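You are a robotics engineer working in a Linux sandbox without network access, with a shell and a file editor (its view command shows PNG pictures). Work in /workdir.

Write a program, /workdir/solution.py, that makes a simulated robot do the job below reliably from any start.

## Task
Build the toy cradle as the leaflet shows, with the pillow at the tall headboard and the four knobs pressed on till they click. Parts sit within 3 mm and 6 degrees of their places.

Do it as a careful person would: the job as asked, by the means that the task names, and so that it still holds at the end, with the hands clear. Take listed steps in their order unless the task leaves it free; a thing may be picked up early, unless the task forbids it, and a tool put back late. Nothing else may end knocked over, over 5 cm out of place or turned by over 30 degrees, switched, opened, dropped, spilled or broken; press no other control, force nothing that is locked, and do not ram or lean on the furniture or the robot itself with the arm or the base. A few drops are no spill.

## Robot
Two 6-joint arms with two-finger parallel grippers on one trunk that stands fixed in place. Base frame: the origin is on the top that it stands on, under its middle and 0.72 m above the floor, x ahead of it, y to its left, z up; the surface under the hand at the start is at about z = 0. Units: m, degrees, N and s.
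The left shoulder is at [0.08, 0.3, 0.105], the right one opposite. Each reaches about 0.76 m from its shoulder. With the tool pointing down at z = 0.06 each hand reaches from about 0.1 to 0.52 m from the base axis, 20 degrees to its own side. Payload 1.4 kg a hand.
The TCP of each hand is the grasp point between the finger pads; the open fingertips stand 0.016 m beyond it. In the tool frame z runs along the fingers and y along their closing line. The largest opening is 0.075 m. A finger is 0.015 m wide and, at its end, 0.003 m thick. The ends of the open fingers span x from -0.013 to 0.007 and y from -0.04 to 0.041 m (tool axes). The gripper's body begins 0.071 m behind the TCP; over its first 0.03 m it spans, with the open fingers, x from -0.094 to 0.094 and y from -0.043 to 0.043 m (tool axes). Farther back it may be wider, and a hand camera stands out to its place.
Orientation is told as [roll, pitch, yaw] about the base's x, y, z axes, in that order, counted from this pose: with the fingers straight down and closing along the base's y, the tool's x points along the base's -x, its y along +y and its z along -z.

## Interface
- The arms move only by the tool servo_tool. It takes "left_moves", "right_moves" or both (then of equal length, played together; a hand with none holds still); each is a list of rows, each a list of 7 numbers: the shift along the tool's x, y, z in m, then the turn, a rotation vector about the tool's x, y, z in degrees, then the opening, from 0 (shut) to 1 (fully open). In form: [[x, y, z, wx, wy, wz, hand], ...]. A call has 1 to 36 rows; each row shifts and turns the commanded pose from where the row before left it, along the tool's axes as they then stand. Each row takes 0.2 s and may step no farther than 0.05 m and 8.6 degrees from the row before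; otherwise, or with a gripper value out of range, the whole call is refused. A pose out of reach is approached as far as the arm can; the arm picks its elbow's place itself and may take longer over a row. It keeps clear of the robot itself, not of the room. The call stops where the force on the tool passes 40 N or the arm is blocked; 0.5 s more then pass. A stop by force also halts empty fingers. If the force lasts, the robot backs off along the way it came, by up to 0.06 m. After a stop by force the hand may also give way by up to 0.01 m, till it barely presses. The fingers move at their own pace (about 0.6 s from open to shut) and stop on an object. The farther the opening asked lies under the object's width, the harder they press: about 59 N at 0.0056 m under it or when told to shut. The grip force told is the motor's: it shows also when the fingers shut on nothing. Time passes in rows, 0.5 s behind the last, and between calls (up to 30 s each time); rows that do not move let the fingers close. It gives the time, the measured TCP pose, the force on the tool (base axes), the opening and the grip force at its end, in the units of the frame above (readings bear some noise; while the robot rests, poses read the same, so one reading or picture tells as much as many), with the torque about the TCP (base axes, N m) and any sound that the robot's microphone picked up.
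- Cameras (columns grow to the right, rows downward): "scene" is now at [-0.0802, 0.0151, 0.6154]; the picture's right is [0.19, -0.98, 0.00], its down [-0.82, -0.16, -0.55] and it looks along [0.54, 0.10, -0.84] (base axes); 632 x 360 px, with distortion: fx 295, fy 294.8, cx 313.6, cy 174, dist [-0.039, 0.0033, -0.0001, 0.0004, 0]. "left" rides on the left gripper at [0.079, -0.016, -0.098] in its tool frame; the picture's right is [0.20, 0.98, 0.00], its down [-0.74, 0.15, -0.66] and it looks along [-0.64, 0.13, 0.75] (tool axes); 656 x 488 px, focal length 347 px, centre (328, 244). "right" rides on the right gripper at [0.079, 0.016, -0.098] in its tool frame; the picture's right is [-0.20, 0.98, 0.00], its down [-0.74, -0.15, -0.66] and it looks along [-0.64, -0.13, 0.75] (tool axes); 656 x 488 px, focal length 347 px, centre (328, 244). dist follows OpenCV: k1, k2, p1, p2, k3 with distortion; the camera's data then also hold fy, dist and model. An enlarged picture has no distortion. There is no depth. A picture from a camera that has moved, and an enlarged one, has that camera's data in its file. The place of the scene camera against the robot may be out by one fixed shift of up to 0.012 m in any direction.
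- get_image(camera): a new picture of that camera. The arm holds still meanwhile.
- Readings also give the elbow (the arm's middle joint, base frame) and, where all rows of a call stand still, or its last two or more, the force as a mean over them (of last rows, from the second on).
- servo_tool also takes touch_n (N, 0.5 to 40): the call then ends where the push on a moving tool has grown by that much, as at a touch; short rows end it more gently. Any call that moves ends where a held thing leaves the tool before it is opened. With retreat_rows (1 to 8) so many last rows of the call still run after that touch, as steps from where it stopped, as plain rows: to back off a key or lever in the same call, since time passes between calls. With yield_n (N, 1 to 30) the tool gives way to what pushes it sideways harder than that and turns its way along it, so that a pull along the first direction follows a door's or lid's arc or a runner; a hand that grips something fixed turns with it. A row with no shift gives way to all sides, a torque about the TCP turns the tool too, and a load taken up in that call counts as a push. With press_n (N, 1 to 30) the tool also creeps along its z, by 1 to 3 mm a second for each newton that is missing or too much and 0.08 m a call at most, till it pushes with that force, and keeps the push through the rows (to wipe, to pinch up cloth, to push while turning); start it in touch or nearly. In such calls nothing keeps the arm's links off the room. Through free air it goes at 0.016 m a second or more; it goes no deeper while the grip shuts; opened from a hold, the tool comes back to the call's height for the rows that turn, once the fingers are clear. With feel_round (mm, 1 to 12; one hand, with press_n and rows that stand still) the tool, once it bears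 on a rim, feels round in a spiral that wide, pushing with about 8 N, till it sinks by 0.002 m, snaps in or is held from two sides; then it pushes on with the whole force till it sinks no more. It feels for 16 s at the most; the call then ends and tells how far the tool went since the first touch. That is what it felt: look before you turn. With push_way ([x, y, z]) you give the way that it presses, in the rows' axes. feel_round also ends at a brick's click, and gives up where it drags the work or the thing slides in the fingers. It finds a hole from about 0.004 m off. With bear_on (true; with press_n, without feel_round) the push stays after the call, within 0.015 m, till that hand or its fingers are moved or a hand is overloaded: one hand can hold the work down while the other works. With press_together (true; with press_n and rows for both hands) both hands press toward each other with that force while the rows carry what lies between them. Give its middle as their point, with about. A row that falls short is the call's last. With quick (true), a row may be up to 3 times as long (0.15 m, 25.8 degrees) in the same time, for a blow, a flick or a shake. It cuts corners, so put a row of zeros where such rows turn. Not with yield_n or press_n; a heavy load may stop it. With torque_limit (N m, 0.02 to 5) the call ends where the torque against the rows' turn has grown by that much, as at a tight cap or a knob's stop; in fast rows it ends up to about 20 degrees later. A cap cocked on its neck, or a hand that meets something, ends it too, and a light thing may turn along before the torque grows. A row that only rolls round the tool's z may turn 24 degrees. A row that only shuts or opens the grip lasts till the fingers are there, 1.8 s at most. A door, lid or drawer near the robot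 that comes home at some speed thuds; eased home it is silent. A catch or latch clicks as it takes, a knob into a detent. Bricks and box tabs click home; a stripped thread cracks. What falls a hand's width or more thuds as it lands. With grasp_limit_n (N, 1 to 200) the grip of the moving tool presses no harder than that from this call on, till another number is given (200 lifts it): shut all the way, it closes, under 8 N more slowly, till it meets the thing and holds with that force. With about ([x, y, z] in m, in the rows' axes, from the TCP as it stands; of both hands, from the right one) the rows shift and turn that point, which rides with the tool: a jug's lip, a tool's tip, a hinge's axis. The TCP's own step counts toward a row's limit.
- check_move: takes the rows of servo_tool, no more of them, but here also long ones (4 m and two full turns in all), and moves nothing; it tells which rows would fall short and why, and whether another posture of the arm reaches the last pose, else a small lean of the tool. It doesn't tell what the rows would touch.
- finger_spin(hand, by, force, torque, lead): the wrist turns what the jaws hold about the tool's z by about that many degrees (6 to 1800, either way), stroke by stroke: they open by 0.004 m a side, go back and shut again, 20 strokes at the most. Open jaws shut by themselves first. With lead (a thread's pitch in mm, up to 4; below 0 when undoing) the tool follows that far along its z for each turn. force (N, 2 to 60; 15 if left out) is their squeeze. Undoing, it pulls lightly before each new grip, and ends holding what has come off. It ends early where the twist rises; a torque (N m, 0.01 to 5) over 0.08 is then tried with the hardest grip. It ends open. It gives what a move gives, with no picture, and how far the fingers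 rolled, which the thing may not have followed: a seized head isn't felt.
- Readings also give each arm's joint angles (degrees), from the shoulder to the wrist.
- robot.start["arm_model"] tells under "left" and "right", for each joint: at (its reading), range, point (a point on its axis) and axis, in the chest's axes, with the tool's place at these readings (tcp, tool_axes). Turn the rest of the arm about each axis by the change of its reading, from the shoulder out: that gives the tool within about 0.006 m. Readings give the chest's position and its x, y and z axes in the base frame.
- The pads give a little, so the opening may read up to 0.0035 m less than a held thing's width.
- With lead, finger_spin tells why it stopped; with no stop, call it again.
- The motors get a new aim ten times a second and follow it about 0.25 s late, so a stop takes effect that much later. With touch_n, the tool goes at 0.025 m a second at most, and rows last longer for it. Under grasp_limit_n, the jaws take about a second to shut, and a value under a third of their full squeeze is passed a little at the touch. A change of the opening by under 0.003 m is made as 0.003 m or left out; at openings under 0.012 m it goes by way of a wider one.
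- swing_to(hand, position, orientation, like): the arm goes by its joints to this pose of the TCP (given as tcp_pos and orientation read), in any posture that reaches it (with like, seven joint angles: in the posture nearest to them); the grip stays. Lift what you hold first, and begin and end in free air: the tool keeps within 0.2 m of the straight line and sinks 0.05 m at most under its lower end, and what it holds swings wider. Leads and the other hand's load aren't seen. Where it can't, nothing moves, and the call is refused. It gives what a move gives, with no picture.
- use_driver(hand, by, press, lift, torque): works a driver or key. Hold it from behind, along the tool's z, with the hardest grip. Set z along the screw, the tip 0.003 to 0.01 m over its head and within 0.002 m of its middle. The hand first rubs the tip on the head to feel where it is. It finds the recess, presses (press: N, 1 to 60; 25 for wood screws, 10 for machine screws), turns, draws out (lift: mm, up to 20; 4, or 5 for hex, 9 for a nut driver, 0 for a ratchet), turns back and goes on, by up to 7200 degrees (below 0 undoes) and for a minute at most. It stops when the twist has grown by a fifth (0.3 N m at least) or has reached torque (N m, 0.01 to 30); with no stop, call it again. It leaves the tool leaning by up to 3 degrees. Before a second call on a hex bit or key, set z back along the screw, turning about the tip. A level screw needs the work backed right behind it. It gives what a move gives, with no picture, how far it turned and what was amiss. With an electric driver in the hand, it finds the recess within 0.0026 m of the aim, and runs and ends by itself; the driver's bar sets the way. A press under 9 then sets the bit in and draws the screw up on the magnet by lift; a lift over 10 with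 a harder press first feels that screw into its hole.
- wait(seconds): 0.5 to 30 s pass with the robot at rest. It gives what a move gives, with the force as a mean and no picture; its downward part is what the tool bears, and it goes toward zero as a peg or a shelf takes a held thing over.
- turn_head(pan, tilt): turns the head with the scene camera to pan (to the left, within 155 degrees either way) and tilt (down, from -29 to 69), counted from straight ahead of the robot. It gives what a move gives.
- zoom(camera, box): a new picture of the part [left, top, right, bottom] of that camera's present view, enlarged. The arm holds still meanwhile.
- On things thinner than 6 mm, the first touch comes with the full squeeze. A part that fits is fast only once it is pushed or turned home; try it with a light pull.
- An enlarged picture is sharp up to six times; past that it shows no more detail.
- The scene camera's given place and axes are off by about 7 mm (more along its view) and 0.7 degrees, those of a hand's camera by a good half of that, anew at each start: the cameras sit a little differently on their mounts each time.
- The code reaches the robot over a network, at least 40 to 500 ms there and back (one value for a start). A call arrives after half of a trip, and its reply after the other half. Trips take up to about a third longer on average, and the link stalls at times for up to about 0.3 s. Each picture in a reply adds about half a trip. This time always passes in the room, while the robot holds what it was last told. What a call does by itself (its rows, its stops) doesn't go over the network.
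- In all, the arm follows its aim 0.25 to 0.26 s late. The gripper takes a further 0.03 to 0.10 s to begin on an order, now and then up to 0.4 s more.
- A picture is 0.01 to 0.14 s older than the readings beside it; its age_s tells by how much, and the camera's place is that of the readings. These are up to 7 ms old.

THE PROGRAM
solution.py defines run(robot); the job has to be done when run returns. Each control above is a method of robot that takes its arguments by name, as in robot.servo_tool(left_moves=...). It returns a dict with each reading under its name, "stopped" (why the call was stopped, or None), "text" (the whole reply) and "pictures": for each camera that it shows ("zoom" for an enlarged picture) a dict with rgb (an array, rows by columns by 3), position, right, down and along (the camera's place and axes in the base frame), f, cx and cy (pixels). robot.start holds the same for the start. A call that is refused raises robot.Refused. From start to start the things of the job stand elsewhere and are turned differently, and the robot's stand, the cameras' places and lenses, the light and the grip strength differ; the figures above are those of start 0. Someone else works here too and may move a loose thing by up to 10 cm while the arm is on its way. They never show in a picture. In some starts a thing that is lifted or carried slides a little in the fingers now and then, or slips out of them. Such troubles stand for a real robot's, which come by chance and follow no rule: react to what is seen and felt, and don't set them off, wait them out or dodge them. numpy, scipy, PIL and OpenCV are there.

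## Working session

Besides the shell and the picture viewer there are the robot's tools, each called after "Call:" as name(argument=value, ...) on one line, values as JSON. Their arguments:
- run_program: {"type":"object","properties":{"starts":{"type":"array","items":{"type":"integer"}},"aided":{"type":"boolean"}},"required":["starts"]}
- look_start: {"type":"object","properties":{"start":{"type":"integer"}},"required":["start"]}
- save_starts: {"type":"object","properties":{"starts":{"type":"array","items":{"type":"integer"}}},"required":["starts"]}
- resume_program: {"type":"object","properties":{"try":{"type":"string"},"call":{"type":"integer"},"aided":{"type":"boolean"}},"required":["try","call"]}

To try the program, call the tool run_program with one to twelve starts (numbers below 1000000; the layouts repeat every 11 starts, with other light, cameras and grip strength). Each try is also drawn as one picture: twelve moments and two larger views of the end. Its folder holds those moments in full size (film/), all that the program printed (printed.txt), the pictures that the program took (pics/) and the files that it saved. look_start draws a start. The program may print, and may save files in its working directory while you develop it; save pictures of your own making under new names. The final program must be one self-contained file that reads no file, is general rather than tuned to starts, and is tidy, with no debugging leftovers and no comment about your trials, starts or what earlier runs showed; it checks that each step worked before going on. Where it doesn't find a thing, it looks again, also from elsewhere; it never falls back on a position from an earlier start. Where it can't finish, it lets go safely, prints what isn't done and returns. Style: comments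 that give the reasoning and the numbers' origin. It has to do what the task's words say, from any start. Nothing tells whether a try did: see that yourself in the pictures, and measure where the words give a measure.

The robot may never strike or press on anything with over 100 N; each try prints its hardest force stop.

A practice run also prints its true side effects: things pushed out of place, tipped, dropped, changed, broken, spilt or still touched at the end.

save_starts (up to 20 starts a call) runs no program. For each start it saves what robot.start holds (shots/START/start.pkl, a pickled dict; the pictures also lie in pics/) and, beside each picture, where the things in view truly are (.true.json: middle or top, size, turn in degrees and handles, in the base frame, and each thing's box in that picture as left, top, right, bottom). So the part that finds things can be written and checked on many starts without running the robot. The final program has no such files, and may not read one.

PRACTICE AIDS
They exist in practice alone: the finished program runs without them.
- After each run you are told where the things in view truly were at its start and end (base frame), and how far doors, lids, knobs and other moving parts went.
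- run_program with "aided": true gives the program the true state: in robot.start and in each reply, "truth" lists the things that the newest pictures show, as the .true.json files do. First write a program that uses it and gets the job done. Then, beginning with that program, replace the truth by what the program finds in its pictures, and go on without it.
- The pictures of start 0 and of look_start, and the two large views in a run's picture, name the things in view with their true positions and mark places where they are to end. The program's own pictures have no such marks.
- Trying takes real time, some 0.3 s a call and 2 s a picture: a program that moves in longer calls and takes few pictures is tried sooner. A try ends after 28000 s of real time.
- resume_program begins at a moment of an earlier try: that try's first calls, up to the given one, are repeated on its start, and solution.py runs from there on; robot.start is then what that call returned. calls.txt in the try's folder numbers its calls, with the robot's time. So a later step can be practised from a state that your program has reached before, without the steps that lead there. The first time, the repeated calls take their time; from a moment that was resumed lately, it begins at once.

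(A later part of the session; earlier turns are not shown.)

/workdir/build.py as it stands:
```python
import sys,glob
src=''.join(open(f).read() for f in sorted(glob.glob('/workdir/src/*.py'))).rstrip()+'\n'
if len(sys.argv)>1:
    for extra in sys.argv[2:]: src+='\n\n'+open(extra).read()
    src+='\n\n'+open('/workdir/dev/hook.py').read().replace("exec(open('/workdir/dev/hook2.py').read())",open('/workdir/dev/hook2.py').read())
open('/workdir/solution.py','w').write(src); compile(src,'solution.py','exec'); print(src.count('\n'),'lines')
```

```bash
cd /workdir; cat src/f_world.py | sed -n 1,125p; sed -n 160,261p src/f_world.py
```

```text
# ---------------------------------------------------------------- finding things and keeping track of them

# Where the boards and spindles stand in the holder, and how many of each part the leaflet lists.
IN_HOLDER = [("headboard", 71.2, 0), ("footboard", 21.1, 0),
             *[("spindle", x, y) for x in (-29, -75) for y in (-30, 30)]]
ON_TABLE = ["mattress", "rail", "rail", "knob", "knob", "knob", "knob"]
# How a fallen part may lie: its tilt, and which point of its axis is how high above the origin.
# A knob mostly rests on its side, but also on any facet of its head, with the hole up.
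LYING = {kind: [shift(z=height * MM) @ frame(ry(tilt)) @ shift(z=-middle * MM) for tilt, middle, height in rests]
         for kind, rests in {"headboard": [(90, 40, 7)], "footboard": [(90, 32, 7)], "spindle": [(90, 33, 7.55)],
                             "knob": [(87, 12, 10), (120, 13, 11.5), (147, 13, 11.3), (180, 13, 11)]}.items()}
# The 60 turns of an icosahedron; no attitude is farther than 45 degrees from one of them.
ANY_WAY_UP = Rotation.create_group("I").as_matrix()
# Doubts as (x, y, z in mm; about x, y, z in degrees).
IN_ITS_HOLE = spread(0.15, 0.15)
LET_GO = spread([0.6, 0.6, 2.5], [1.5, 1.5, 0.5])
ASKEW = spread([5, 5, 6], [8, 8, 5])
JUST_SPOTTED = spread([8, 8, 0.1], [0.05, 0.05, 5])
TUMBLED = spread([8, 8, 0.1], [0.05, 0.05, 15])
ROCKED = spread([0.5, 0.5, 0.5], [8, 8, 5])
LEANING = spread(12, 18)
NUDGED = spread([3, 3, 0], [0, 0, 2])
SHOVED = spread([15, 15, 0], [0, 0, 10])
SLID = spread([5, 0.3, 5], [1, 10, 1])
# How much of its outline and area must match before a thing counts as found. Many small pink things
# pass for a knob in part, and a leaflet is white against a pale wall.
PROOF = {"knob": 0.85, "leaflet": 0.5}
# The grid on the table in which things are sought.
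PLAN_CELL = 0.003
PLAN = np.stack(np.mgrid[-0.02:0.76:PLAN_CELL, -0.75:0.75:PLAN_CELL], -1)


class World:
    """The robot's cameras and arms, and the things they have seen."""

    def __init__(self, robot):
        self.robot, self.belief, self.sought = robot, Belief(), []
        self.arms = [Arm(robot, hand, self.belief) for hand in SIDE]
        self.told = np.eye(4)
        # Its place is told to be off by 7 mm, more along its view, and a fixed 12 mm at most, and by 0.7 degrees.
        self.scene = Camera(robot, "scene", self.belief, None, self.told, spread([9, 9, 18], 0.6))

    def turn_head(self, pan, tilt):
        """The camera's error turns along with it."""
        self.robot.turn_head(pan=pan, tilt=tilt)
        picture = self.robot.get_image(camera="scene")["pictures"]["scene"]
        axes = Rotation.from_matrix(np.array([picture["right"], picture["down"], picture["along"]]).T).as_matrix()
        told, self.told = self.told, frame(axes, picture["position"])
        self.belief.value[self.scene] = self.told @ inv(told) @ self.scene.local()
        self.scene.loosen(spread(2, 0.2))

    @property
    def things(self):
        return [thing for thing in self.sought if thing.known()]

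    def of_kind(self, kind):
        return [thing for thing in self.things if thing.kind == kind]

    def family(self, thing):
        """A thing and the parts that have their proper places on it."""
        return [thing] + [other for other in self.sought
                          if other.parent is thing and (other.seat or thing.kind == "holder")]

    def bodies(self, but=()):
        return [MAST] + [thing.body() for thing in self.things if thing not in but] + [
            body for arm in self.arms if arm not in but for body in arm.bodies()]

    def occluders(self, camera, but=()):
        """All that may hide something from a camera, which its own housing doesn't."""
        arm = camera.parent
        if not arm:
            return self.bodies(but)
        palm = Body(SHAPES["palm"][:1], arm.pose())
        return self.bodies([arm, *but]) + [palm] + ([] if arm in but else arm.bodies()[:2])

    def measure(self, shot, camera, thing, extra=None):
        """Fits a thing and what sits on it, or an arm's fingers, allowing for the `extra` doubt."""
        kept = self.belief.covariance.copy()
        if extra is not None:
            thing.loosen(extra)
        prior = self.belief.doubt(lambda: inv(camera.pose()) @ thing.pose(), camera.names() + thing.names())
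        self.belief.covariance, shot.pose = kept, camera.pose()
        group = [thing] if thing in self.arms else self.family(thing)
        bodies = thing.bodies()[:2] if thing in self.arms else [member.body() for member in group]
        return Fit(shot, bodies, self.occluders(camera, group), thing.pose(), prior)

    def accept(self, fit, camera, thing, extra=None):
        if extra is not None:
            thing.loosen(extra)
        self.belief.observe(lambda: inv(camera.pose()) @ thing.pose(), camera.names() + thing.names(), fit)

    def see(self, shot, camera, thing, extras=()):
        """Looks for a thing where it is expected, then with each of the wider doubts in turn.

        Returns how well it matches, 0 if it isn't there, or None if too little of it shows to tell.
        """
        best, chosen = self.measure(shot, camera, thing), None
        if len(best.marks) < 20:
            return None
        for extra in extras:
            if best.score() < 0.8 or best.surprise > 4:
                fit = self.measure(shot, camera, thing, extra)
                if fit.beats(best):
                    best, chosen = fit, extra
        if best.score() < 0.5 or best.fill() < 0.6:
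            return 0.0
        self.accept(best, camera, thing, chosen)
        return best.score()

    def close_up(self, camera, *things):
        points = np.vstack([member.body().corners() for thing in things for member in self.family(thing)])
        return camera.close_up(points, 0.02)

    def plan_view(self, shot, colour, height, but=()):
        """A colour's map as seen from above, at some height, without what known things hide."""
        pixels, depth = shot.project(np.dstack([PLAN, np.full(PLAN.shape[:2], height)]))
        image = shot.map(colour).copy()
        for body in self.bodies(but):
            for solid in body.solids:
                corners, ahead = shot.project(apply(body.pose, solid.corners))
                if ahead.min() > 0.05:
                    cv2.fillConvexPoly(image, cv2.convexHull(corners.clip(-9999, 9999).round().astype(np.int32)), 0)
        return lookup(image, pixels) * shot.shows(pixels) * (depth > 0.02)

    def guesses(self, shot, bodies, tops=(), flatten=1, yaws=range(0, 360, 6), weight=1):
    def add(self, kind, parent=None, local=np.eye(4), sigma=JUST_SPOTTED):
        self.sought.append(Thing(self.belief, kind, parent, local, sigma))
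        return self.sought[-1]

    def plausible(self, fit, thing):
        """Enough of a thing must show. It can't float, nor lie within the table or a known thing, but for its pegs."""
        seen = skin([Body([solid for solid in body.solids if not solid.detail()], body.pose) for body in fit.moved()])
        if len(fit.marks) < 20 or fit.exposed(seen) < (0.35 if thing.strayed else 0.15):
            return False
        # Only its share of the fitted move is the thing's; the rest is the camera's error.
        share = self.belief.doubt(thing.pose, [thing]) @ np.linalg.solve(fit.prior, fit.twist)
        points = apply(thing.pose() @ untwist(share) @ inv(fit.pose), seen)
        lowest = points[:, 2].min()
        gaps = {other: clearance(points, [other.body()], 0.02) for other in self.things if other is not thing}
        return lowest > -4 * MM and min([lowest, *gaps.values()]) < 12 * MM and all(
            gap >= (-3 if other.kind == thing.kind or other is thing.parent else -8) * MM
            for other, gap in gaps.items())

    def confirm(self, camera, thing, places, shot=None):
        """Tries a thing at guessed places, each a (parent, poses near each other, doubts) with a close-up of its own.

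        Later doubts must do better. A lost part could lie in many ways, so only a very good match ends the
        search for it.
        """
        proof, matches = PROOF.get(thing.kind, 0.65), []
        corners = apply(inv(thing.pose()), np.vstack([member.body().corners() for member in self.family(thing)]))
        for parent, poses, doubts in places:
            points = np.vstack([apply(parent.pose() @ pose if parent else pose, corners) for pose in poses])
            picture = shot or camera.close_up(points, 0.02)
            for (rank, doubt), pose in itertools.product(enumerate(doubts), poses):
                thing.put(parent, pose, doubt)
                fit = self.measure(picture, camera, thing)
                score = (fit.support if fit.support < proof else min(fit.support, fit.fill())) - 0.08 * rank
                if score >= proof and self.plausible(fit, thing):
                    # A part has the same outline leaning toward the camera as away; a hole in view decides, or else
                    # the likelier lean. The more poses are tried, the more easily one matches by chance, whereas
                    # a match just at a seat is hardly chance.
                    score += 0.1 * fit.shows_holes() + 0.06 * bool(parent)
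                    score -= 0.02 * (fit.surprise + math.log(len(poses)))
                    matches.append((score, fit, parent, pose, doubt))
            if any(match[0] > 0.8 + 0.1 * match[1].shows_holes() or not thing.strayed for match in matches):
                break
        _, fit, parent, pose, doubt = max(matches, key=lambda match: match[0],
                                          default=(0, None, None, np.eye(4), JUST_SPOTTED))
        thing.found = bool(matches)
        thing.put(parent, pose, doubt)
        if thing.found:
            self.accept(fit, camera, thing)
        return thing.found

    def seek(self, camera, overview, thing):
        """Finds a thing anew, with all that sits on it."""
        overview.pose = camera.pose()
        if thing.strayed:
            return self.confirm(camera, thing, self.hideouts(overview, thing))
        bodies = [member.body().moved(inv(thing.pose())) for member in self.family(thing)]
        if thing.kind == "leaflet":
            # A leaflet faces the robot, and only its lower part has the table to both sides.
            poses = self.guesses(overview, bodies, (), [0.7, 1, 0], range(-42, 43, 6)).values()
            return self.confirm(camera, thing, [(None, [pose], [JUST_SPOTTED + SHOVED]) for pose in poses], overview)
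        # From afar the two ends of a thing look much alike.
        turns = (0, 180) if len(bodies) > 1 or thing.kind == "mattress" else (0,)
        return self.confirm(camera, thing, [(None, [pose @ frame(rz(turn)) for turn in turns], [JUST_SPOTTED])
                                            for pose in self.guesses(overview, bodies).values()])

    def hideouts(self, overview, thing):
        """The places where a lost part may be, the likeliest first.

        It may be back where it was or hang cocked there, or lie upright or on its side on the table or on
        a flat thing. Near where it was lost it may also lean on something, any way up.
        """
        for parent, local in thing.haunts:
            if parent is None or parent.found:
                yield parent, [local], [LET_GO, ASKEW]
                cocked = [frame(rz(turn) @ ry(30) @ rz(-turn), (0, 0, 5 * MM)) for turn in range(0, 360, 60)]
                yield parent, [local @ tilt for tilt in cocked], [ASKEW]
        near = np.exp(-((PLAN - thing.lost_at[:2, 3]) ** 2).sum(2) / 0.15 ** 2).astype(np.float32)
        rests = LYING.get(thing.kind, []) + ([np.eye(4)] if thing.kind in ON_TABLE else [])
        tops, spots = [top for top in self.things if top.kind in ("holder", "floor", "mattress")], {}
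        levels = [(None, 0)] + [(top, apply(top.pose(), top.solids[0].corners)[:, 2].max()) for top in tops]
        # A rail is long enough to lie across the tops of the boards.
        levels += [(top, 0.1) for top in tops if (top.kind, thing.kind) == ("floor", "rail")]
        for top, level in levels:
            lift = shift(z=level)
            body = Body(thing.solids, lift @ rests[0])
            for score, pose in self.guesses(overview, [body], tops if top else (), weight=1 + near).items():
                # Only on the table does the blue around a part add to its score.
                if not top or (np.abs((inv(top.pose()) @ pose)[:2, 3]) < top.solids[0].high[:2] + 5 * MM).all():
                    spots[score + 0.3 * bool(top)] = pose @ lift
        turns = [frame(rz(turn)) for turn in range(0, 360, 45 if thing.kind == "knob" else 180)]
        for score in sorted(spots, reverse=True)[:6]:
            yield None, [spots[score] @ turn @ rest for rest in rests for turn in turns], [
                TUMBLED + ROCKED * (thing.kind == "knob"), TUMBLED + ASKEW]
        corners = Body(thing.solids, np.eye(4)).corners()
        unlike = [other for other in self.things if other.colour() != thing.colour()]
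        for height in (0.045, 0.02, 0.08):
            patches = cv2.GaussianBlur(near * self.plan_view(overview, thing.colour(), height, unlike), (0, 0),
                                       norm(np.ptp(corners, axis=0)) / 6 / PLAN_CELL)
            if patches.max() > 0.1:
                middle = [*PLAN.reshape(-1, 2)[patches.argmax()], height]
                centred = shift(*-(corners.min(0) + corners.max(0)) / 2)
                yield None, [frame(axes, middle) @ centred for axes in ANY_WAY_UP], [LEANING]
```

```bash
cd /workdir; sed -n 100,298p src/c_sight.py; sed -n 1,56p src/d_belief.py
```

```text
        return self.maps[colour, blur]


class Marks:
    """Points along the visible outlines (`length` pixels) of some bodies, with outward normals and colours."""

    def __init__(self, shot, bodies, others, spacing=4.0, most=500):
        self.shot, eye = shot, shot.pose[:3, 3]
        ends, centres, colours, holes = [], [], [], []
        for body in bodies:
            own_eye = apply(inv(body.pose), eye)
            for solid in body.solids:
                if not solid.vague:
                    edges = apply(body.pose, solid.outline(own_eye))
                    ends.append(edges)
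                    centres += [apply(body.pose, solid.centre)] * len(edges)
                    # A hole's rim is an edge of the face around it, with something darker beyond.
                    colours += [body.solids[0].colour if solid.colour == HOLE else solid.colour] * len(edges)
                    holes += [solid.colour == HOLE] * len(edges)
        ends = np.vstack(ends)
        pixels, depth = shot.project(ends)
        along = pixels[:, 1] - pixels[:, 0]
        length = np.linalg.norm(along, axis=1) * (depth.min(1) > 0.02)
        total = np.cumsum(length)
        spacing = max(spacing, total[-1] / 5000)
        at = np.arange(spacing / 2, total[-1], spacing)
        edge = np.searchsorted(total, at)
        part = ((total[edge] - at) / length[edge])[:, None]
        points = ends[edge, 0] * part + ends[edge, 1] * (1 - part)
        pixels, depth = shot.project(points)
        normals = along[edge][:, ::-1] * [1, -1] / length[edge, None]
        normals *= np.sign(((pixels - shot.project(np.array(centres)[edge])[0]) * normals).sum(1))[:, None]
        colours, holes = np.array(colours)[edge], np.array(holes)[edge]
        keep = np.flatnonzero(shot.shows(pixels, 3))
        in_view, keep = len(keep) * spacing, keep[::1 + len(keep) // (3 * most)]
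        # A mark counts if nothing hides it and another colour lies just beyond it.
        n, distance = len(keep), np.linalg.norm(points[keep] - eye, axis=1)
        probes = np.vstack([pixels[keep] + side * normals[keep] for side in (-0.3, 2.0)])
        hit, seen = cast(list(bodies) + list(others), eye, shot.rays(probes))
        own = np.where(holes[keep], HOLE, colours[keep])
        good = (seen[:n] == own) & (hit[:n] > distance - 0.004) & (seen[n:] != own)
        good &= (hit[n:] > distance - 0.003) | (seen[n:] != DARK)
        # Against anything but the top, foam is told by its hue alone, which also holds in the shade.
        colours[keep[(own == FOAM) & (seen[n:] != TABLE)]] = BLUISH
        self.length, keep = in_view * good.sum() / max(n, 1), keep[good]
        keep = keep[::1 + len(keep) // most]
        self.points, self.colours, self.holes = points[keep], colours[keep], holes[keep]
        self.normals = normals[keep] * np.where(self.holes, -1, 1)[:, None]

    def __len__(self):
        return len(self.points)

    def contrast(self, points, blur):
        """For sets of moved marks: how much more of their colour lies inside than outside."""
        pixels = self.shot.project(points)[0]
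        gain = np.zeros(pixels.shape[:-1])
        for colour in set(self.colours):
            mine, image = self.colours == colour, self.shot.map(colour, blur)
            out = self.normals[mine] * blur
            gain[:, mine] = lookup(image, pixels[:, mine] - out) - lookup(image, pixels[:, mine] + out)
        return gain * self.shot.shows(pixels)

    def edges(self, radius):
        """Candidate edges along each normal: their offsets in pixels, and how well each suits its mark."""
        shot = self.shot
        offsets = np.arange(-radius - 3, radius + 4)
        line = shot.project(self.points)[0][:, None] + offsets[:, None] * self.normals[:, None]
        sideways = self.normals[:, None, ::-1] * [1, -1]
        rgb = sum(lookup(shot.rgb, line + k * sideways) for k in (-1, 0, 1)) / 3
        shade = shades(rgb)
        slope = np.linalg.norm(rgb[:, 2:] - rgb[:, :-2], axis=2)
        before, here, after = slope[:, 1:-3], slope[:, 2:-2], slope[:, 3:-1]
        peak = (here >= before) & (here > after)
        exact = offsets[3:-3] + 0.5 * (after - before) / np.maximum(2 * here - before - after, 1e-6) * peak
        inner, outer = (shade[:, :-6] + shade[:, 1:-5]) / 2, (shade[:, 6:] + shade[:, 5:-1]) / 2
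        jump = (((inner - outer) * [1, 1, 0.6]) ** 2).sum(2)
        suits = np.zeros_like(jump)
        for colour in set(self.colours):
            mine = self.colours == colour
            inside, outside = shot.likeness(colour, inner[mine]), shot.likeness(colour, outer[mine])
            suits[mine] = np.sqrt(inside) * (1 - 0.7 * outside * ~self.holes[mine, None])
            if colour in CUES:
                hue, cues = CUES[colour]
                differ = np.max([step((inner - outer)[mine] @ weights - least, least)
                                 for weights, least in cues], axis=0)
                suits[mine] = np.maximum(suits[mine], np.sqrt(shot.likeness(hue, inner[mine])) * differ)
        suits[self.holes] *= step(inner[self.holes, :, 2] - outer[self.holes, :, 2] - 0.1, 0.08)
        return exact, peak * suits * jump / (jump + 0.1 ** 2)


class Fit:
    """Moves bodies together till their outlines lie on the edges in a shot.

    The move is a twist about `anchor` with the covariance `prior`. Afterwards `pose` is the moved
    anchor, `support` the share of marks that found an edge, `surprise` the move in standard
    deviations, and `information` and `pull` what the picture alone says about a further twist.
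    """

    def __init__(self, shot, bodies, others, anchor, prior):
        self.shot, self.bodies, self.others, self.anchor = shot, bodies, others, anchor
        self.prior = prior + np.diag(spread(0.05, 0.02) ** 2)
        self.twist, self.support, self.surprise = np.zeros(6), 0.0, 0.0
        self.search()
        for radius in (6, 3, 2):
            self.settle(radius)

    @property
    def pose(self):
        return self.anchor @ untwist(self.twist)

    def score(self):
        return self.support - 0.05 * max(0, self.surprise - 4)

    def beats(self, other):
        """Whether this fit needs a far less unlikely move, or explains more of the outline without hiding the rest."""
        if other.surprise > max(4, self.surprise + 1) and self.support > max(0.8, other.support - 0.03):
            return True
        longer = self.support * self.marks.length > 1.05 * other.support * other.marks.length
        return (len(self.marks) >= 35 and self.score() > max(0.65, other.score() + 0.04 + 4 / len(self.marks))
                and (other.score() < 0.5 or longer))

    def moved(self):
        return [body.moved(self.pose @ inv(self.anchor)) for body in self.bodies]

    def search(self):
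        """A shrinking cloud of random moves finds the right valley on blurred colour maps."""
        random = np.random.default_rng(0)
        marks = Marks(self.shot, self.bodies, self.others, spacing=5, most=160)
        local, stiffness = apply(inv(self.anchor), marks.points), np.linalg.inv(self.prior)
        cloud = self.prior
        for _ in range(10 if len(marks) > 5 else 0):
            twists = self.twist + random.standard_normal((300, 6)) @ np.linalg.cholesky(cloud).T
            turns = Rotation.from_rotvec(twists[:, 3:]).as_matrix()
            points = apply(self.anchor, local @ turns.transpose(0, 2, 1) + twists[:, None, :3])
            scatter = np.percentile((self.shot.project(points[:40])[0] * marks.normals).sum(2).std(0), 75)
            if scatter < 1.2:
                break
            score = marks.contrast(points, 2 ** int(np.clip(math.log2(scatter), 1, 4))).mean(1)
            best = twists[np.argsort(0.002 * (twists @ stiffness * twists).sum(1) - score)[:30]]
            self.twist, cloud = best.mean(0), 0.25 * cloud + 0.9 * np.cov(best.T)

    def settle(self, radius):
        """Weighted least squares on the edges within `radius` pixels, trusting nearer ones more and more."""
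        shot, here = self.shot, self.pose
        self.marks = marks = Marks(shot, self.moved(), self.others)
        if len(marks) < 8:
            self.support = 0.0
            return
        pixels, depth = shot.project(marks.points)
        local = apply(inv(here), marks.points)
        rates = [((shot.project(apply(here @ untwist(1e-5 * axis), local))[0] - pixels) * marks.normals).sum(1) / 1e-5
                 for axis in np.eye(6)]
        # A third of a pixel for the picture and 0.15 mm for the shapes. Blur and glare also move all
        # edges in or out alike, which would pass for distance; that is a seventh unknown.
        noise = np.hypot(0.35, 0.15 * MM * shot.f / depth)
        rates = np.array(rates + [0.6 * noise]).T
        offsets, suits = marks.edges(radius)
        stiffness, change = np.eye(7), np.zeros(7)
        stiffness[:6, :6] = np.linalg.inv(self.prior)
        for width in np.geomspace(radius / 2, 0.5, 7):
            miss = offsets - (rates @ change)[:, None]
            votes = suits * np.exp(-0.5 * miss ** 2 / (width ** 2 + noise ** 2)[:, None])
            strength = votes.sum(1)
            aim = (votes * offsets).sum(1) / (strength + 1e-9)
            # Neighbouring marks err together, so four count as one.
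            weighted = rates.T * strength / (strength + 0.15) / noise ** 2 / 4
            information, pull = weighted @ rates, weighted @ aim
            change = np.linalg.solve(information + stiffness, pull - stiffness @ np.r_[self.twist, 0])
        share = information[:6, 6] / (information[6, 6] + 1)
        self.information = information[:6, :6] - np.outer(share, information[6, :6])
        self.pull = pull[:6] - share * pull[6] - self.information @ change[:6]
        self.twist = twist(untwist(self.twist) @ untwist(change[:6]))
        self.surprise = math.sqrt(self.twist @ stiffness[:6, :6] @ self.twist)
        self.hits = strength > 0.15
        self.support = float(self.hits.mean())

    def shows_holes(self):
        holes = self.hits[self.marks.holes]
        return len(holes) > 4 and holes.mean() > 0.6

    def exposed(self, points):
        """The share of these points that are in the picture and that no other thing hides."""
        pixels, eye = self.shot.project(points)[0], self.shot.pose[:3, 3]
        free = cast(self.others, eye, self.shot.rays(pixels))[0] > np.linalg.norm(points - eye, axis=1) - 2 * MM
        return (free & self.shot.shows(pixels)).mean()

    def fill(self):
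        """How much of the area that the bodies should show has their colour."""
        shot, bodies = self.shot, self.moved()
        corners = np.clip(shot.project(np.vstack([body.corners() for body in bodies]))[0], 0, shot.size - 1)
        pixels = np.random.default_rng(0).uniform(corners.min(0), corners.max(0), (1500, 2))
        eye, rays = shot.pose[:3, 3], shot.rays(pixels)
        depth, colours = cast(bodies, eye, rays)
        seen = (depth < cast(self.others, eye, rays)[0]) & (colours != HOLE)
        colours[colours == FOAM] = BLUISH
        votes = [lookup(shot.map(colour), pixels[seen & (colours == colour)]) for colour in set(colours[seen])]
        return float((np.concatenate(votes) > 0.2).mean()) if votes else 0.0


# ---------------------------------------------------------------- what is known, and how well

class Belief:
    """One Kalman filter over all poses and calibrations. A pose errs by a twist in its own frame."""

    def __init__(self):
        self.value, self.slot, self.covariance = {}, {}, np.zeros((0, 0))

    def set(self, name, value, variance):
        if name not in self.slot:
            self.slot[name] = len(self.covariance) + np.arange(len(variance))
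            self.covariance = np.pad(self.covariance, (0, len(variance)))
        self.value[name] = value
        self.loosen(name, variance, keep=0)

    def loosen(self, name, variance, keep=1.0):
        slot = self.slot[name]
        self.covariance[slot] *= keep
        self.covariance[:, slot] *= keep
        self.covariance[np.ix_(slot, slot)] += variance

    @staticmethod
    def nudged(value, change):
        return value + change if value.ndim == 1 else value @ untwist(change)

    def rates(self, function, names):
        """How the pose that `function` gives twists with each unknown."""
        rates, back = np.zeros((6, len(self.covariance))), inv(function())
        for name in set(names):
            value, slot = self.value[name], self.slot[name]
            for column, axis in zip(slot, np.eye(len(slot))):
                self.value[name] = self.nudged(value, 1e-5 * axis)
                rates[:, column] = twist(back @ function()) / 1e-5
            self.value[name] = value
        return rates

    def doubt(self, function, names):
        rates = self.rates(function, names)
        return rates @ self.covariance @ rates.T

    def observe(self, function, names, fit):
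        """Takes in a fit of the pose that `function` gives; repeated, as first errors are large."""
        # However many pixels agree, one picture is not trusted to better than this.
        damping = np.linalg.inv(np.eye(6) + fit.information @ np.diag(spread(0.1, 0.08) ** 2))
        information, pull = damping @ fit.information, damping @ fit.pull
        seen, start, change = inv(fit.shot.pose) @ fit.pose, dict(self.value), np.zeros(len(self.covariance))
        for _ in range(3 if norm(fit.twist[3:]) > DEG else 1):
            rates = self.rates(function, names)
            reach = self.covariance @ rates.T
            gain = reach @ np.linalg.inv(np.eye(6) + information @ rates @ reach)
            change = gain @ (pull - information @ (twist(inv(seen) @ function()) - rates @ change))
            self.value = {name: self.nudged(value, change[self.slot[name]]) for name, value in start.items()}
        shrunk = self.covariance - gain @ information @ reach.T
        self.covariance = (shrunk + shrunk.T) / 2
```

Call:
run_program(starts=[64])

```text
start 64: the program ran to its end; ended at 1729 s after 741 calls; force stops 0; side effects: none; picture: runs/055_start64/film.png
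truly, at the start (base frame, m): cradle floor middle [0.334, 0.077, 0.018], turned 171.0 degrees; headboard middle [0.305, 0.368, 0.054], turned -86.0 degrees; footboard middle [0.308, 0.318, 0.053], turned -86.0 degrees; spindle middle [0.281, 0.266, 0.048], turned -86.0 degrees; spindle middle [0.341, 0.27, 0.048], turned -86.0 degrees; spindle middle [0.285, 0.22, 0.048], turned -86.0 degrees; spindle middle [0.344, 0.224, 0.048], turned -86.0 degrees; cradle mattress middle [0.602, -0.307, 0.013], turned -98.0 degrees; cradle rail middle [0.203, -0.214, 0.005], turned 72.0 degrees; cradle rail middle [0.368, -0.158, 0.005], turned -90.0 degrees; cradle knob middle [0.422, -0.211, 0.012], turned -32.0 degrees; cradle knob middle [0.513, -0.22, 0.012], turned 172.0 degrees; cradle knob middle [0.331, -0.364, 0.012], turned 137.0 degrees; cradle knob middle [0.399, -0.312, 0.012], turned 42.0 degrees; peg holder middle [0.309, 0.297, 0.008], turned -86.0 degrees; soother middle [0.438, 0.44, 0.015], turned -90.0 degrees
truly, at the end (base frame, m): cradle floor middle [0.334, 0.077, 0.018], turned 171.0 degrees; headboard middle [0.251, 0.09, 0.074], turned 171.0 degrees; footboard middle [0.417, 0.065, 0.073], turned 171.0 degrees; spindle middle [0.299, 0.037, 0.068], turned -129.0 degrees; spindle middle [0.368, 0.117, 0.068], turned -114.0 degrees; spindle middle [0.313, 0.126, 0.068], turned -99.0 degrees; spindle middle [0.354, 0.029, 0.068], turned -144.0 degrees; cradle mattress middle [0.333, 0.077, 0.049], turned -9.0 degrees; cradle rail middle [0.341, 0.122, 0.107], turned 171.0 degrees; cradle rail middle [0.327, 0.033, 0.107], turned -9.0 degrees; cradle knob middle [0.424, 0.109, 0.124], turned 8.0 degrees; cradle knob middle [0.244, 0.046, 0.124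], turned -135.0 degrees; cradle knob middle [0.258, 0.135, 0.124], turned -156.0 degrees; cradle knob middle [0.41, 0.02, 0.124], turned 80.0 degrees; right doll leg middle [0.27, 0.505, 0.016], turned -90.0 degrees; left doll leg middle [0.346, 0.505, 0.016], turned -90.0 degrees
The cradle is built.
```

```bash
cd /workdir; cp tmp/solution_v12.py solution.py; ls runs/054_start64; ls runs/055_start64/state | sort -n | tr '\n' ' '; grep -n "knob" runs/055_start64/log.txt | grep -v sees | head -12; cat dev/hook2.py | head -70
```

```text
calls.txt
film
film.png
pics
printed.txt
solution.py
18.pkl 63.pkl 106.pkl 151.pkl 202.pkl 256.pkl 301.pkl 335.pkl 383.pkl 408.pkl 435.pkl 443.pkl 449.pkl 499.pkl 550.pkl 594.pkl 643.pkl 694.pkl 28:  15 seek knob True (331.6 -358.6 -0.0 yaw 0.4 lean 0.0)
31:  16 seek knob True (399.4 -305.8 -0.0 yaw 0.2 lean 0.0)
34:  17 seek knob True (421.3 -204.9 -0.0 yaw -0.9 lean 0.0)
37:  18 seek knob True (513.4 -212.7 -0.0 yaw 0.4 lean 0.0)
611: 550 PICK knob right cost 3.0 tilt 40 at [0.  0.  9.5] (420.0 -204.3 -0.0 yaw -0.9 lean 0.0)
629: 572       see -> None knob
630: 572 FIT knob [-84. -45. 112.]
637: 577       see -> None knob
644: 582       see -> None knob
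652: 592 SITS knob floor (327.4 83.1 0.0 yaw 171.9 lean 0.0)  | 
653: 594 PICK knob right cost 0.4 tilt 30 at [0.  0.  9.5] (399.0 -305.5 -0.0 yaw 0.3 lean 0.0)
669: 613 FIT knob [-84.  45. 112.]
def _tr(w,kind,P):
    T=[t for t in (w.robot.truth or []) if t['name'].endswith(kind)]
    if not T: return ''
    t=min(T,key=lambda t:norm(np.array(t['centre'][:2])-P[:2,3])); return 'TRUE %s yaw %s tilt %s'%(t['centre'],t['yaw'],t.get('tilt'))
def _g(g): h=g.hold; return 'tilt %.0f at %s'%(math.acos(np.clip(-h[2,2],-1,1))/DEG*(1 if h[2,0]<0 else -1),apply(h,[0,0,FINGERTIP])*1000)
def _note(r,a,reply,s): a.force=np.array(reply.get(a.hand+"_mean force") or reply[a.hand+"_wrist_force"])
_wrap(Arm,'note',_note)
_wrap(Builder,'seize',before=lambda w,s,a,g: say('PICK',s.thing.kind,a.hand,'cost %.1f'%(g.cost+s.best(a,g)[0]),_g(g),brief(s.thing.pose())))
_wrap(Builder,'grasp',lambda r,w,a,t,g,h: say('  grasp w %.1f'%(a.width*1000),'off',tw(twist(t.local()@h))))
def _hi(r,w,a,goal,points,*k):
    miss=apply(a.pose_at(a.raised(a.joints,-r)),points)-apply(goal(),points); t=w.in_hand(a)
    say('  home_in left %.1f miss'%(r*1000),(miss[:,:2]*1000).ravel(),'n',_S[0],*(['hold',tw(twist(shift(*-PINCH)@t.local()@inv(_H[0])@shift(*PINCH)))] if t else []))
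_S=[0]; _H=[np.eye(4)]
_wrap(Builder,'grasp',lambda r,w,a,t,g,h: _H.__setitem__(0,t.local()))
_wrap(Builder,'home_in',_hi,lambda *a:_S.__setitem__(0,0))
_wrap(Arm,'settle',lambda r,a,j: (_S.__setitem__(0,_S[0]+1),say('    settle err',a.joints-j)))
_Z=[0]
_wrap(Arm,'lower',lambda r,a,h: say('  lower %.1f went %.1f F'%(h*1000,(_Z[0]-a.pose()[2,3])*1000),a.force),lambda a,h:_Z.__setitem__(0,a.pose()[2,3]))
_wrap(Builder,'sink',lambda r,w,a,g,h: say('  sink h %.1f'%(h()*1000),'off',tw(twist(inv(g(0))@a.pose())),'F',a.force))
_wrap(Builder,'fit_in',before=lambda w,a,t,s: say('FIT',t.kind,s.pose[:3,3]*1000))
_wrap(Builder,'set_down',before=lambda w,a,t,s: say('SETDOWN',t.kind,brief(s)))
_wrap(Builder,'misfit',lambda r,w,t,s: say('  misfit %.2f'%r,t.kind,tw(twist(inv(s.pose)@t.local()))))
_wrap(Builder,'check_seat')
_wrap(Builder,'fetch'); _wrap(Builder,'press'); _wrap(Builder,'stroke',before=lambda *a: say('FIT stroke'))
_wrap(Builder,'put_aside')
_wrap(Builder,'audit',lambda r,w: say('NOTE audit',r) if r else 0,lambda w: say('AUDIT'))
_wrap(Builder,'take',lambda r,w,t,s: say('SITS',t.kind,'floor',brief(w.floor.pose()),_tr(w,'floor',w.floor.pose()),'|',_tr(w,t.kind,t.pose())))
_wrap(Arm,'wind_up',lambda r,a,f: say('    press',f,'pinch',apply(a.pose(),PINCH)*1000,'F',a.force))
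_wrap(Planner,'stopover',lambda r,*a: say('stopover',r[0]))
_wrap(Builder,'back_off')
_wrap(Arm,'shut',lambda r,a,f: say('    shut w %.1f'%(a.width*1000)))
import json as _json
_SEATS=sum(STEPS,[])
_SOL={id(s):'%s:%d'%(k,i) for k,v in SHAPES.items() for i,s in enumerate(v)}
_GR={}
class _P(_p.Pickler):
    def persistent_id(s,o):
        if isinstance(o,_Spy): return 'robot'
        if isinstance(o,Seat): return 'seat %d'%_SEATS.index(o)
        if isinstance(o,Solid) and id(o) in _SOL: return 'solid '+_SOL[id(o)]
        if isinstance(o,Grip) and id(o) in _GR: return 'grip '+_GR[id(o)]
        if isinstance(o,list) and len(o) and isinstance(o[0],Solid):
            for k,v in SHAPES.items():
                if v is o: return 'shape '+k
        if isinstance(o,type) and globals().get(o.__name__) is o and o.__module__==Arm.__module__: return o.__name__
        if isinstance(o,dict) and 'rgb' in o: return 'lens '+_json.dumps({k:v for k,v in o.items() if k in('f','cx','cy','dist')},default=list)
def _save(w,*a):
    _os.makedirs('state',exist_ok=True); _P(open('state/%d.pkl'%_CALL[0],'wb')).dump(w)
def _load(f,robot):
    class U(_p.Unpickler):
        def persistent_load(s,i):
            a,_,b=i.partition(' ')
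            if a=='solid': return SHAPES[b.split(':')[0]][int(b.split(':')[1])]
            return robot if a=='robot' else _json.loads(b) if a=='lens' else _SEATS[int(b)] if a=='seat' else SHAPES[b] if a=='shape' else globals()[i]
    return U(open(f,'rb')).load()
_wrap(Builder,'advance',before=_save)
_run0=run
def run(robot):
    if _os.path.exists('/workdir/dev/resume.txt'):
        r,c=open('/workdir/dev/resume.txt').read().split(); _CALL[0]=int(c)
        w=_load('/workdir/runs/%s/state/%s.pkl'%(r,c),robot); globals().get('RESUME',Builder.finish)(w)
    else: _run0(robot)
```

```bash
cd /workdir; sed -n 611,652p runs/055_start64/log.txt | cut -c1-170; cat dev/off.py; sed -n 57,151p src/d_belief.py; sed -n 1,78p src/e_arm.py
```

```text
 550 PICK knob right cost 3.0 tilt 40 at [0.  0.  9.5] (420.0 -204.3 -0.0 yaw -0.9 lean 0.0)
 553       #344 scene sees knob n=38 sup 1.00 fill 1.00 sur 0.5 [ 0.11 -0.03  0.   -0.   -0.   -0.67]
 554       #345 right sees knob n=45 sup 0.98 fill 1.00 sur 0.9 [-0.88  0.52 -1.53 -0.01  0.13 -0.06]
 555       #346 right sees knob n=45 sup 1.00 fill 1.00 sur 0.2 [ 0.11  0.03 -0.13 -0.    0.01 -0.29]
 556     settle err [ 0.09 -0.09  0.1   0.23  0.08 -0.1 ]
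 558     settle err [-0.17 -0.15  0.17  0.07 -0.21 -0.13]
 559       #347 right sees knob n=51 sup 1.00 fill 1.00 sur 0.2 [ 0.1  -0.21 -0.02  0.02  0.01 -0.12]
 560     settle err [ 0.09 -0.21 -0.07  0.16  0.15 -0.06]
 562     settle err [ 0.05  0.29 -0.   -0.35 -0.03  0.04]
 563       #348 right sees knob n=51 sup 0.90 fill 1.00 sur 0.6 [ 0.09  0.62 -0.08  0.02  0.02 -0.37]
 564     settle err [ 0.05 -0.04 -0.01  0.16  0.02  0.04]
 565       #349 right sees knob n=48 sup 0.94 fill 1.00 sur 0.9 [-0.07  0.2  -0.24  0.01  0.01 -0.18]
 565   home_in left 7.2 miss [-0.51 -0.05 -0.57 -0.06] n 2
 568   lower 7.2 went 8.2 F [-1.2 -0.3  1.5]
 569     shut w 18.3
 569   grasp w 18.3 off [-1.62  0.   -0.21 -0.   -0.37 -0.  ]
 571       #350 right sees knob n=33 sup 0.94 fill 0.98 sur 1.4 [-0.3  -0.25 -0.83 -0.09  0.26 -0.04]
 572       #351 scene sees knob n=6 sup 0.00 fill 1.00 sur 0.0 [0. 0. 0. 0. 0. 0.]
 572       see -> None knob
 572 FIT knob [-84. -45. 112.]
 574       #352 scene sees floor n=300 sup 0.87 fill 0.97 sur 1.3 [ 0.17  0.14  0.   -0.01  0.   -0.02]
 575       #353 right sees floor n=96 sup 0.96 fill 1.00 sur 1.7 [ 0.53  0.03  2.55 -0.17 -0.12 -0.01]
 576       #354 right sees floor n=96 sup 0.95 fill 1.00 sur 0.5 [ 0.22  0.38  0.32 -0.03 -0.    0.05]
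 576       #355 right sees knob n=34 sup 0.97 fill 0.97 sur 0.6 [ 0.18 -0.    0.01 -0.06  0.09 -0.  ]
 577       #356 scene sees floor n=495 sup 0.93 fill 0.96 sur 0.5 [ 0.02  0.05  0.   -0.    0.   -0.02]
 577       #357 scene sees knob n=7 sup 0.00 fill 1.00 sur 0.0 [0. 0. 0. 0. 0. 0.]
 577       see -> None knob
 578     settle err [ 0.04  0.24  0.47 -0.27  0.21  0.06]
 580     settle err [ 0.1  -0.25 -0.41  0.25  0.11  0.27]
 581       #358 right sees floor n=316 sup 0.95 fill 0.98 sur 1.6 [ 0.09 -1.68  0.   -0.29  0.21 -0.19]
 581       #359 right sees knob n=33 sup 0.97 fill 0.96 sur 0.4 [ 0.15  0.01 -0.   -0.02 -0.05  0.  ]
 582       #360 scene sees floor n=262 sup 0.91 fill 0.96 sur 1.0 [ 0.03  0.09 -0.   -0.01  0.   -0.01]
 582       #361 scene sees knob n=0 sup 0.00 fill 0.00 sur 0.0 [0. 0. 0. 0. 0. 0.]
 582       see -> None knob
 582   home_in left 10.9 miss [0.1  0.17] n 1 hold [ 0.44 -0.11  0.51  0.06  0.31  0.01]
 586   lower 15.9 went 17.9 F [-1.2 -1.   0.6]
 587   sink h 2.0 off [-3.45  0.77  0.5  -0.04 -0.73 -0.12] F [ 0.  -0.1  0.7]
 587     press [-0.59 -0.76 -6.  ] pinch [414.19 113.81 128.97] F [ 0.  -0.1  0.7]
 588     press [-0.79 -1.02 -8.  ] pinch [413.65 112.04 126.77] F [0.5 0.6 6.3]
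 589     press [ -0.99  -1.27 -10.  ] pinch [412.62 112.   125.88] F [0.4 0.2 9.3]
 590    >> servo_tool None ['heard: snap']
 592 SITS knob floor (327.4 83.1 0.0 yaw 171.9 lean 0.0)  | 
import sys,glob,json,pickle,time
sys.path.insert(0,'/workdir/dev')
for f in sorted(glob.glob('/workdir/src/*.py')): exec(compile(open(f).read(),f,'exec'))
from mont import mont
np.set_printoptions(precision=2,suppress=True,linewidth=170)
def campose(p): return frame(Rotation.from_matrix(np.array([p['right'],p['down'],p['along']]).T).as_matrix(),p['position'])
def brief(P): return '(%.0f %.0f %.0f y%.0f)'%(*(P[:3,3]*1000),heading(P[:3,0]))
def loadpic(f):
    p=json.load(open(f+'.json')); p['rgb']=cv2.imread(f+'.png')[:,:,::-1].copy(); return p
class Fake:
    class Refused(Exception): pass
    def __init__(s,k): s.start=pickle.load(open('/workdir/shots/%d/start.pkl'%k,'rb'))
def world(k,cls=None):
    w=(cls or World)(Fake(k)); p=loadpic(sorted(glob.glob('/workdir/runs/013_start%d/pics/*_zoom.png'%k))[0][:-4])
    w.belief.value[w.scene]=campose(p)
    for arm in w.arms:
        s=SIDE[arm.hand]; arm.joints=arm.command=inverse(arm.hand,tool((0.06,s*0.56,0.2),s*90,20))
    return w,Shot(p,campose(p),w.scene.tint)
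def truth(k):
    seen=[]
    for x in glob.glob(f'/workdir/shots/{k}/pics/*.true.json'):
        for t in json.load(open(x))['things']:
            e=(t['name'].replace('cradle ',''),*t['centre'][:2],t['yaw'])
            if e not in seen: seen.append(e)
    if k==1: seen.append(('knob',.262,-.483,0))
    if k==5: seen.append(('knob',.16,-.5,0))
    fb=[e for e in seen if e[0]=='footboard'][0]; H=frame(rz(fb[3]+180),(fb[1],fb[2],0))@shift(-.0211)
    out=[(e[0],frame(rz(e[3]+(180 if e[0]=='mattress' else 0)),(e[1],e[2],0))) for e in seen if e[0] in('floor','mattress','rail','knob')]
    return out+[('holder',H)]
class Placed:
    """Something with an uncertain pose, in the room or on its parent."""

    def __init__(self, belief, parent, local, sigma):
        self.belief = belief
        self.put(parent, local, sigma)

    def put(self, parent, local, sigma):
        self.parent = parent
        self.belief.set(self, untwist(twist(local)), np.zeros((6, 6)))
        self.loosen(sigma)

    def loosen(self, sigma):
        """Adds doubt along the parent's axes, turning about the pivot."""
        local = self.belief.value[self]
        carry = adjoint(inv(local) @ shift(*self.pivot()))
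        self.belief.loosen(self, carry @ np.diag(sigma ** 2) @ carry.T)

    def pivot(self):
        return self.local()[:3, 3]

    def local(self):
        return self.belief.value[self]

    def pose(self):
        return self.parent.pose() @ self.local() if self.parent else self.local()

    def names(self):
        return [self] + (self.parent.names() if self.parent else [])


class Thing(Placed):
    """A part, the cradle's floor, the holder or a leaflet.

    `seat` is the place in the cradle that it has taken. Once a part has been lost it counts as `strayed`;
    `lost_at` is its last known pose, and `haunts` are the (parent, pose) pairs that it may have dropped back into.
    """

    def __init__(self, belief, kind, parent, local, sigma):
        self.kind, self.solids, self.found, self.seat, self.grip = kind, SHAPES[kind], parent is not None, None, None
        self.strayed, self.lost_at, self.haunts = False, None, [(parent, local)] if parent else []
        super().__init__(belief, parent, local, sigma)

    def known(self):
        return self.found and (not isinstance(self.parent, Thing) or self.parent.found)

    def held(self):
        return isinstance(self.parent, Arm)

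    def colour(self):
        return next(solid.colour for solid in self.solids if not solid.detail())

    def lies(self):
        return lean(self.pose()) > 45

    def pivot(self):
        """A held part turns in the pinch, and a fallen one rocks about its middle."""
        if self.held():
            return PINCH
        return self.body().corners().mean(0) if self.parent is None and self.strayed else super().pivot()

    def body(self):
        return Body(self.solids, self.pose())


class Camera(Placed):
    def __init__(self, robot, name, belief, parent, local, sigma):
        super().__init__(belief, parent, local, sigma)
        self.robot, self.name, self.lens = robot, name, robot.start["pictures"][name]
        self.size, self.tint = np.array(self.lens["rgb"].shape[1::-1]), colour_cast(self.lens)

    def whole(self):
        """The scene camera's lens distorts, but not in an enlargement, even of the whole view."""
        if self.parent:
            return Shot(self.robot.get_image(camera=self.name)["pictures"][self.name], self.pose(), self.tint)
        return self.zoom(np.zeros(2), self.size)

    def zoom(self, low, high):
        reply = self.robot.zoom(camera=self.name, box=[float(edge) for edge in (*low, *high)])
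        return Shot(reply["pictures"]["zoom"], self.pose(), self.tint)

    def close_up(self, points, margin):
        """A picture of these points and `margin` around them, enlarged at most the six times that stay sharp."""
        local = apply(inv(self.pose()), points)
        flat = local[:, :2] / np.maximum(local[:, 2:], 0.02)
        square = np.minimum((flat ** 2).sum(1, keepdims=True), 2)
        k1, k2 = self.lens.get("dist", (0, 0))[:2]
        pixels = flat * (1 + k1 * square + k2 * square ** 2) * self.lens["f"] + [self.lens["cx"], self.lens["cy"]]
        pixels = np.clip(pixels, 0, self.size)
        span = np.ptp(pixels, axis=0) + 2 * margin * self.lens["f"] / max(local[:, 2].mean(), 0.05)
        half = self.size / 2 * np.clip((span / self.size).max(), 1 / 6, 1)
        middle = np.clip((pixels.min(0) + pixels.max(0)) / 2, half, self.size - half)
        return self.zoom(middle - half, middle + half)


# ---------------------------------------------------------------- moving an arm

# How far each joint's command may stray before friction lets it follow, in degrees, and the joints'
# stiffness in N m a radian; both from the readings as small moves and presses are made.
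STICTION = np.array([0.55, 1.1, 0.95, 0.8, 0.7, 0.75])
STIFFNESS = np.array([80, 80, 80, 10, 10, 10])
# With the elbow shaken against the other joints the fingertips stay nearly where they are.
SHAKE = STICTION * [1, 1, -1, 1, 1, 1]
FULL_OPENING, FINGERTIP = 75 * MM, 16 * MM
FIRM, GENTLE = 200, 8
PINCH = np.array([0, 0, 8 * MM])


class Setback(Exception):
    """Something didn't go as planned; looking and planning anew may mend it."""


class DeadEnd(Setback):
    """Even a thorough look has shown no way on."""


class Arm(Placed):
    """An arm's true tool pose is its readings, plus joint offsets and flex, plus a local remainder."""

    REMAINDER = spread(1.2, 0.25)
    # The readings are told to be 2 to 6 degrees off, most of it in the wrist. Flex is in degrees a metre.
    CALIBRATION = np.diag(np.array([1.3, 1.1, 1.3, 2.2, 1.4, 3, 2.5, 2, 3]) ** 2)

    def __init__(self, robot, hand, belief):
        super().__init__(belief, None, np.eye(4), self.REMAINDER)
        self.robot, self.hand = robot, hand
        belief.set(hand, np.zeros(9), self.CALIBRATION)
        self.camera = Camera(robot, hand, belief, self, camera_mount(hand), spread([3.5, 3.5, 3.5], 0.3))
        self.joints = self.command = self.reading(robot.start)
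        self.width = self.opening = robot.start[hand + "_width"]
        self.sag, self.clicks, self.ceiling = np.zeros(6), 0, 0.0

    def reading(self, reply):
        axes = Rotation.from_euler("xyz", reply[self.hand + "_orientation"], degrees=True).as_matrix() @ DOWN
        return inverse(self.hand, frame(axes, reply[self.hand + "_tcp_pos"]))

    def offsets(self, joints):
        """True less read angles; shoulder, elbow and wrist bend with the level length of what they carry."""
        known = self.belief.value[self.hand]
        slopes = (np.cumsum(joints[1:4]) - [0, BEND, 0]) * DEG
        levers = np.cumsum((np.array([UPPER_ARM, FOREARM, 0.15]) * np.sin(slopes))[::-1])[::-1]
        return known[:6] + np.r_[0, known[6:] * (levers - [0.4, 0.3, 0.05]), 0, 0]

    def pose_at(self, joints):
        return forward(self.hand, joints + self.offsets(joints)) @ self.local()

    def pose(self):
        return self.pose_at(self.joints)

    def aim(self, pose):
        """The readings at which the tool truly has this pose."""
        true = inverse(self.hand, pose @ inv(self.local()))
        return true - self.offsets(true - self.offsets(true))

    def names(self):
        return [self, self.hand]

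    def pivot(self):
        return np.zeros(3)

    def bodies(self):
        return gripper(self.pose(), self.width) + links(self.hand, self.joints)

    def note(self, reply, slack):
        """Takes in a reply. What was learnt of the remainder fades over 0.2 m or 60 degrees of travel."""
        joints = self.reading(reply)
        travel = twist(inv(forward(self.hand, self.joints)) @ forward(self.hand, joints))
        keep = math.exp(-norm(travel[:3]) / 0.2 - norm(travel[3:]) / (60 * DEG))
        self.belief.value[self] = untwist(keep * twist(self.local()))
        self.belief.loosen(self, np.diag((1 - keep ** 2) * self.REMAINDER ** 2 + slack ** 2), keep)
        self.joints, self.width = joints, reply[self.hand + "_width"]
        self.clicks += "snap" in reply["text"] or "click" in reply["text"]
```

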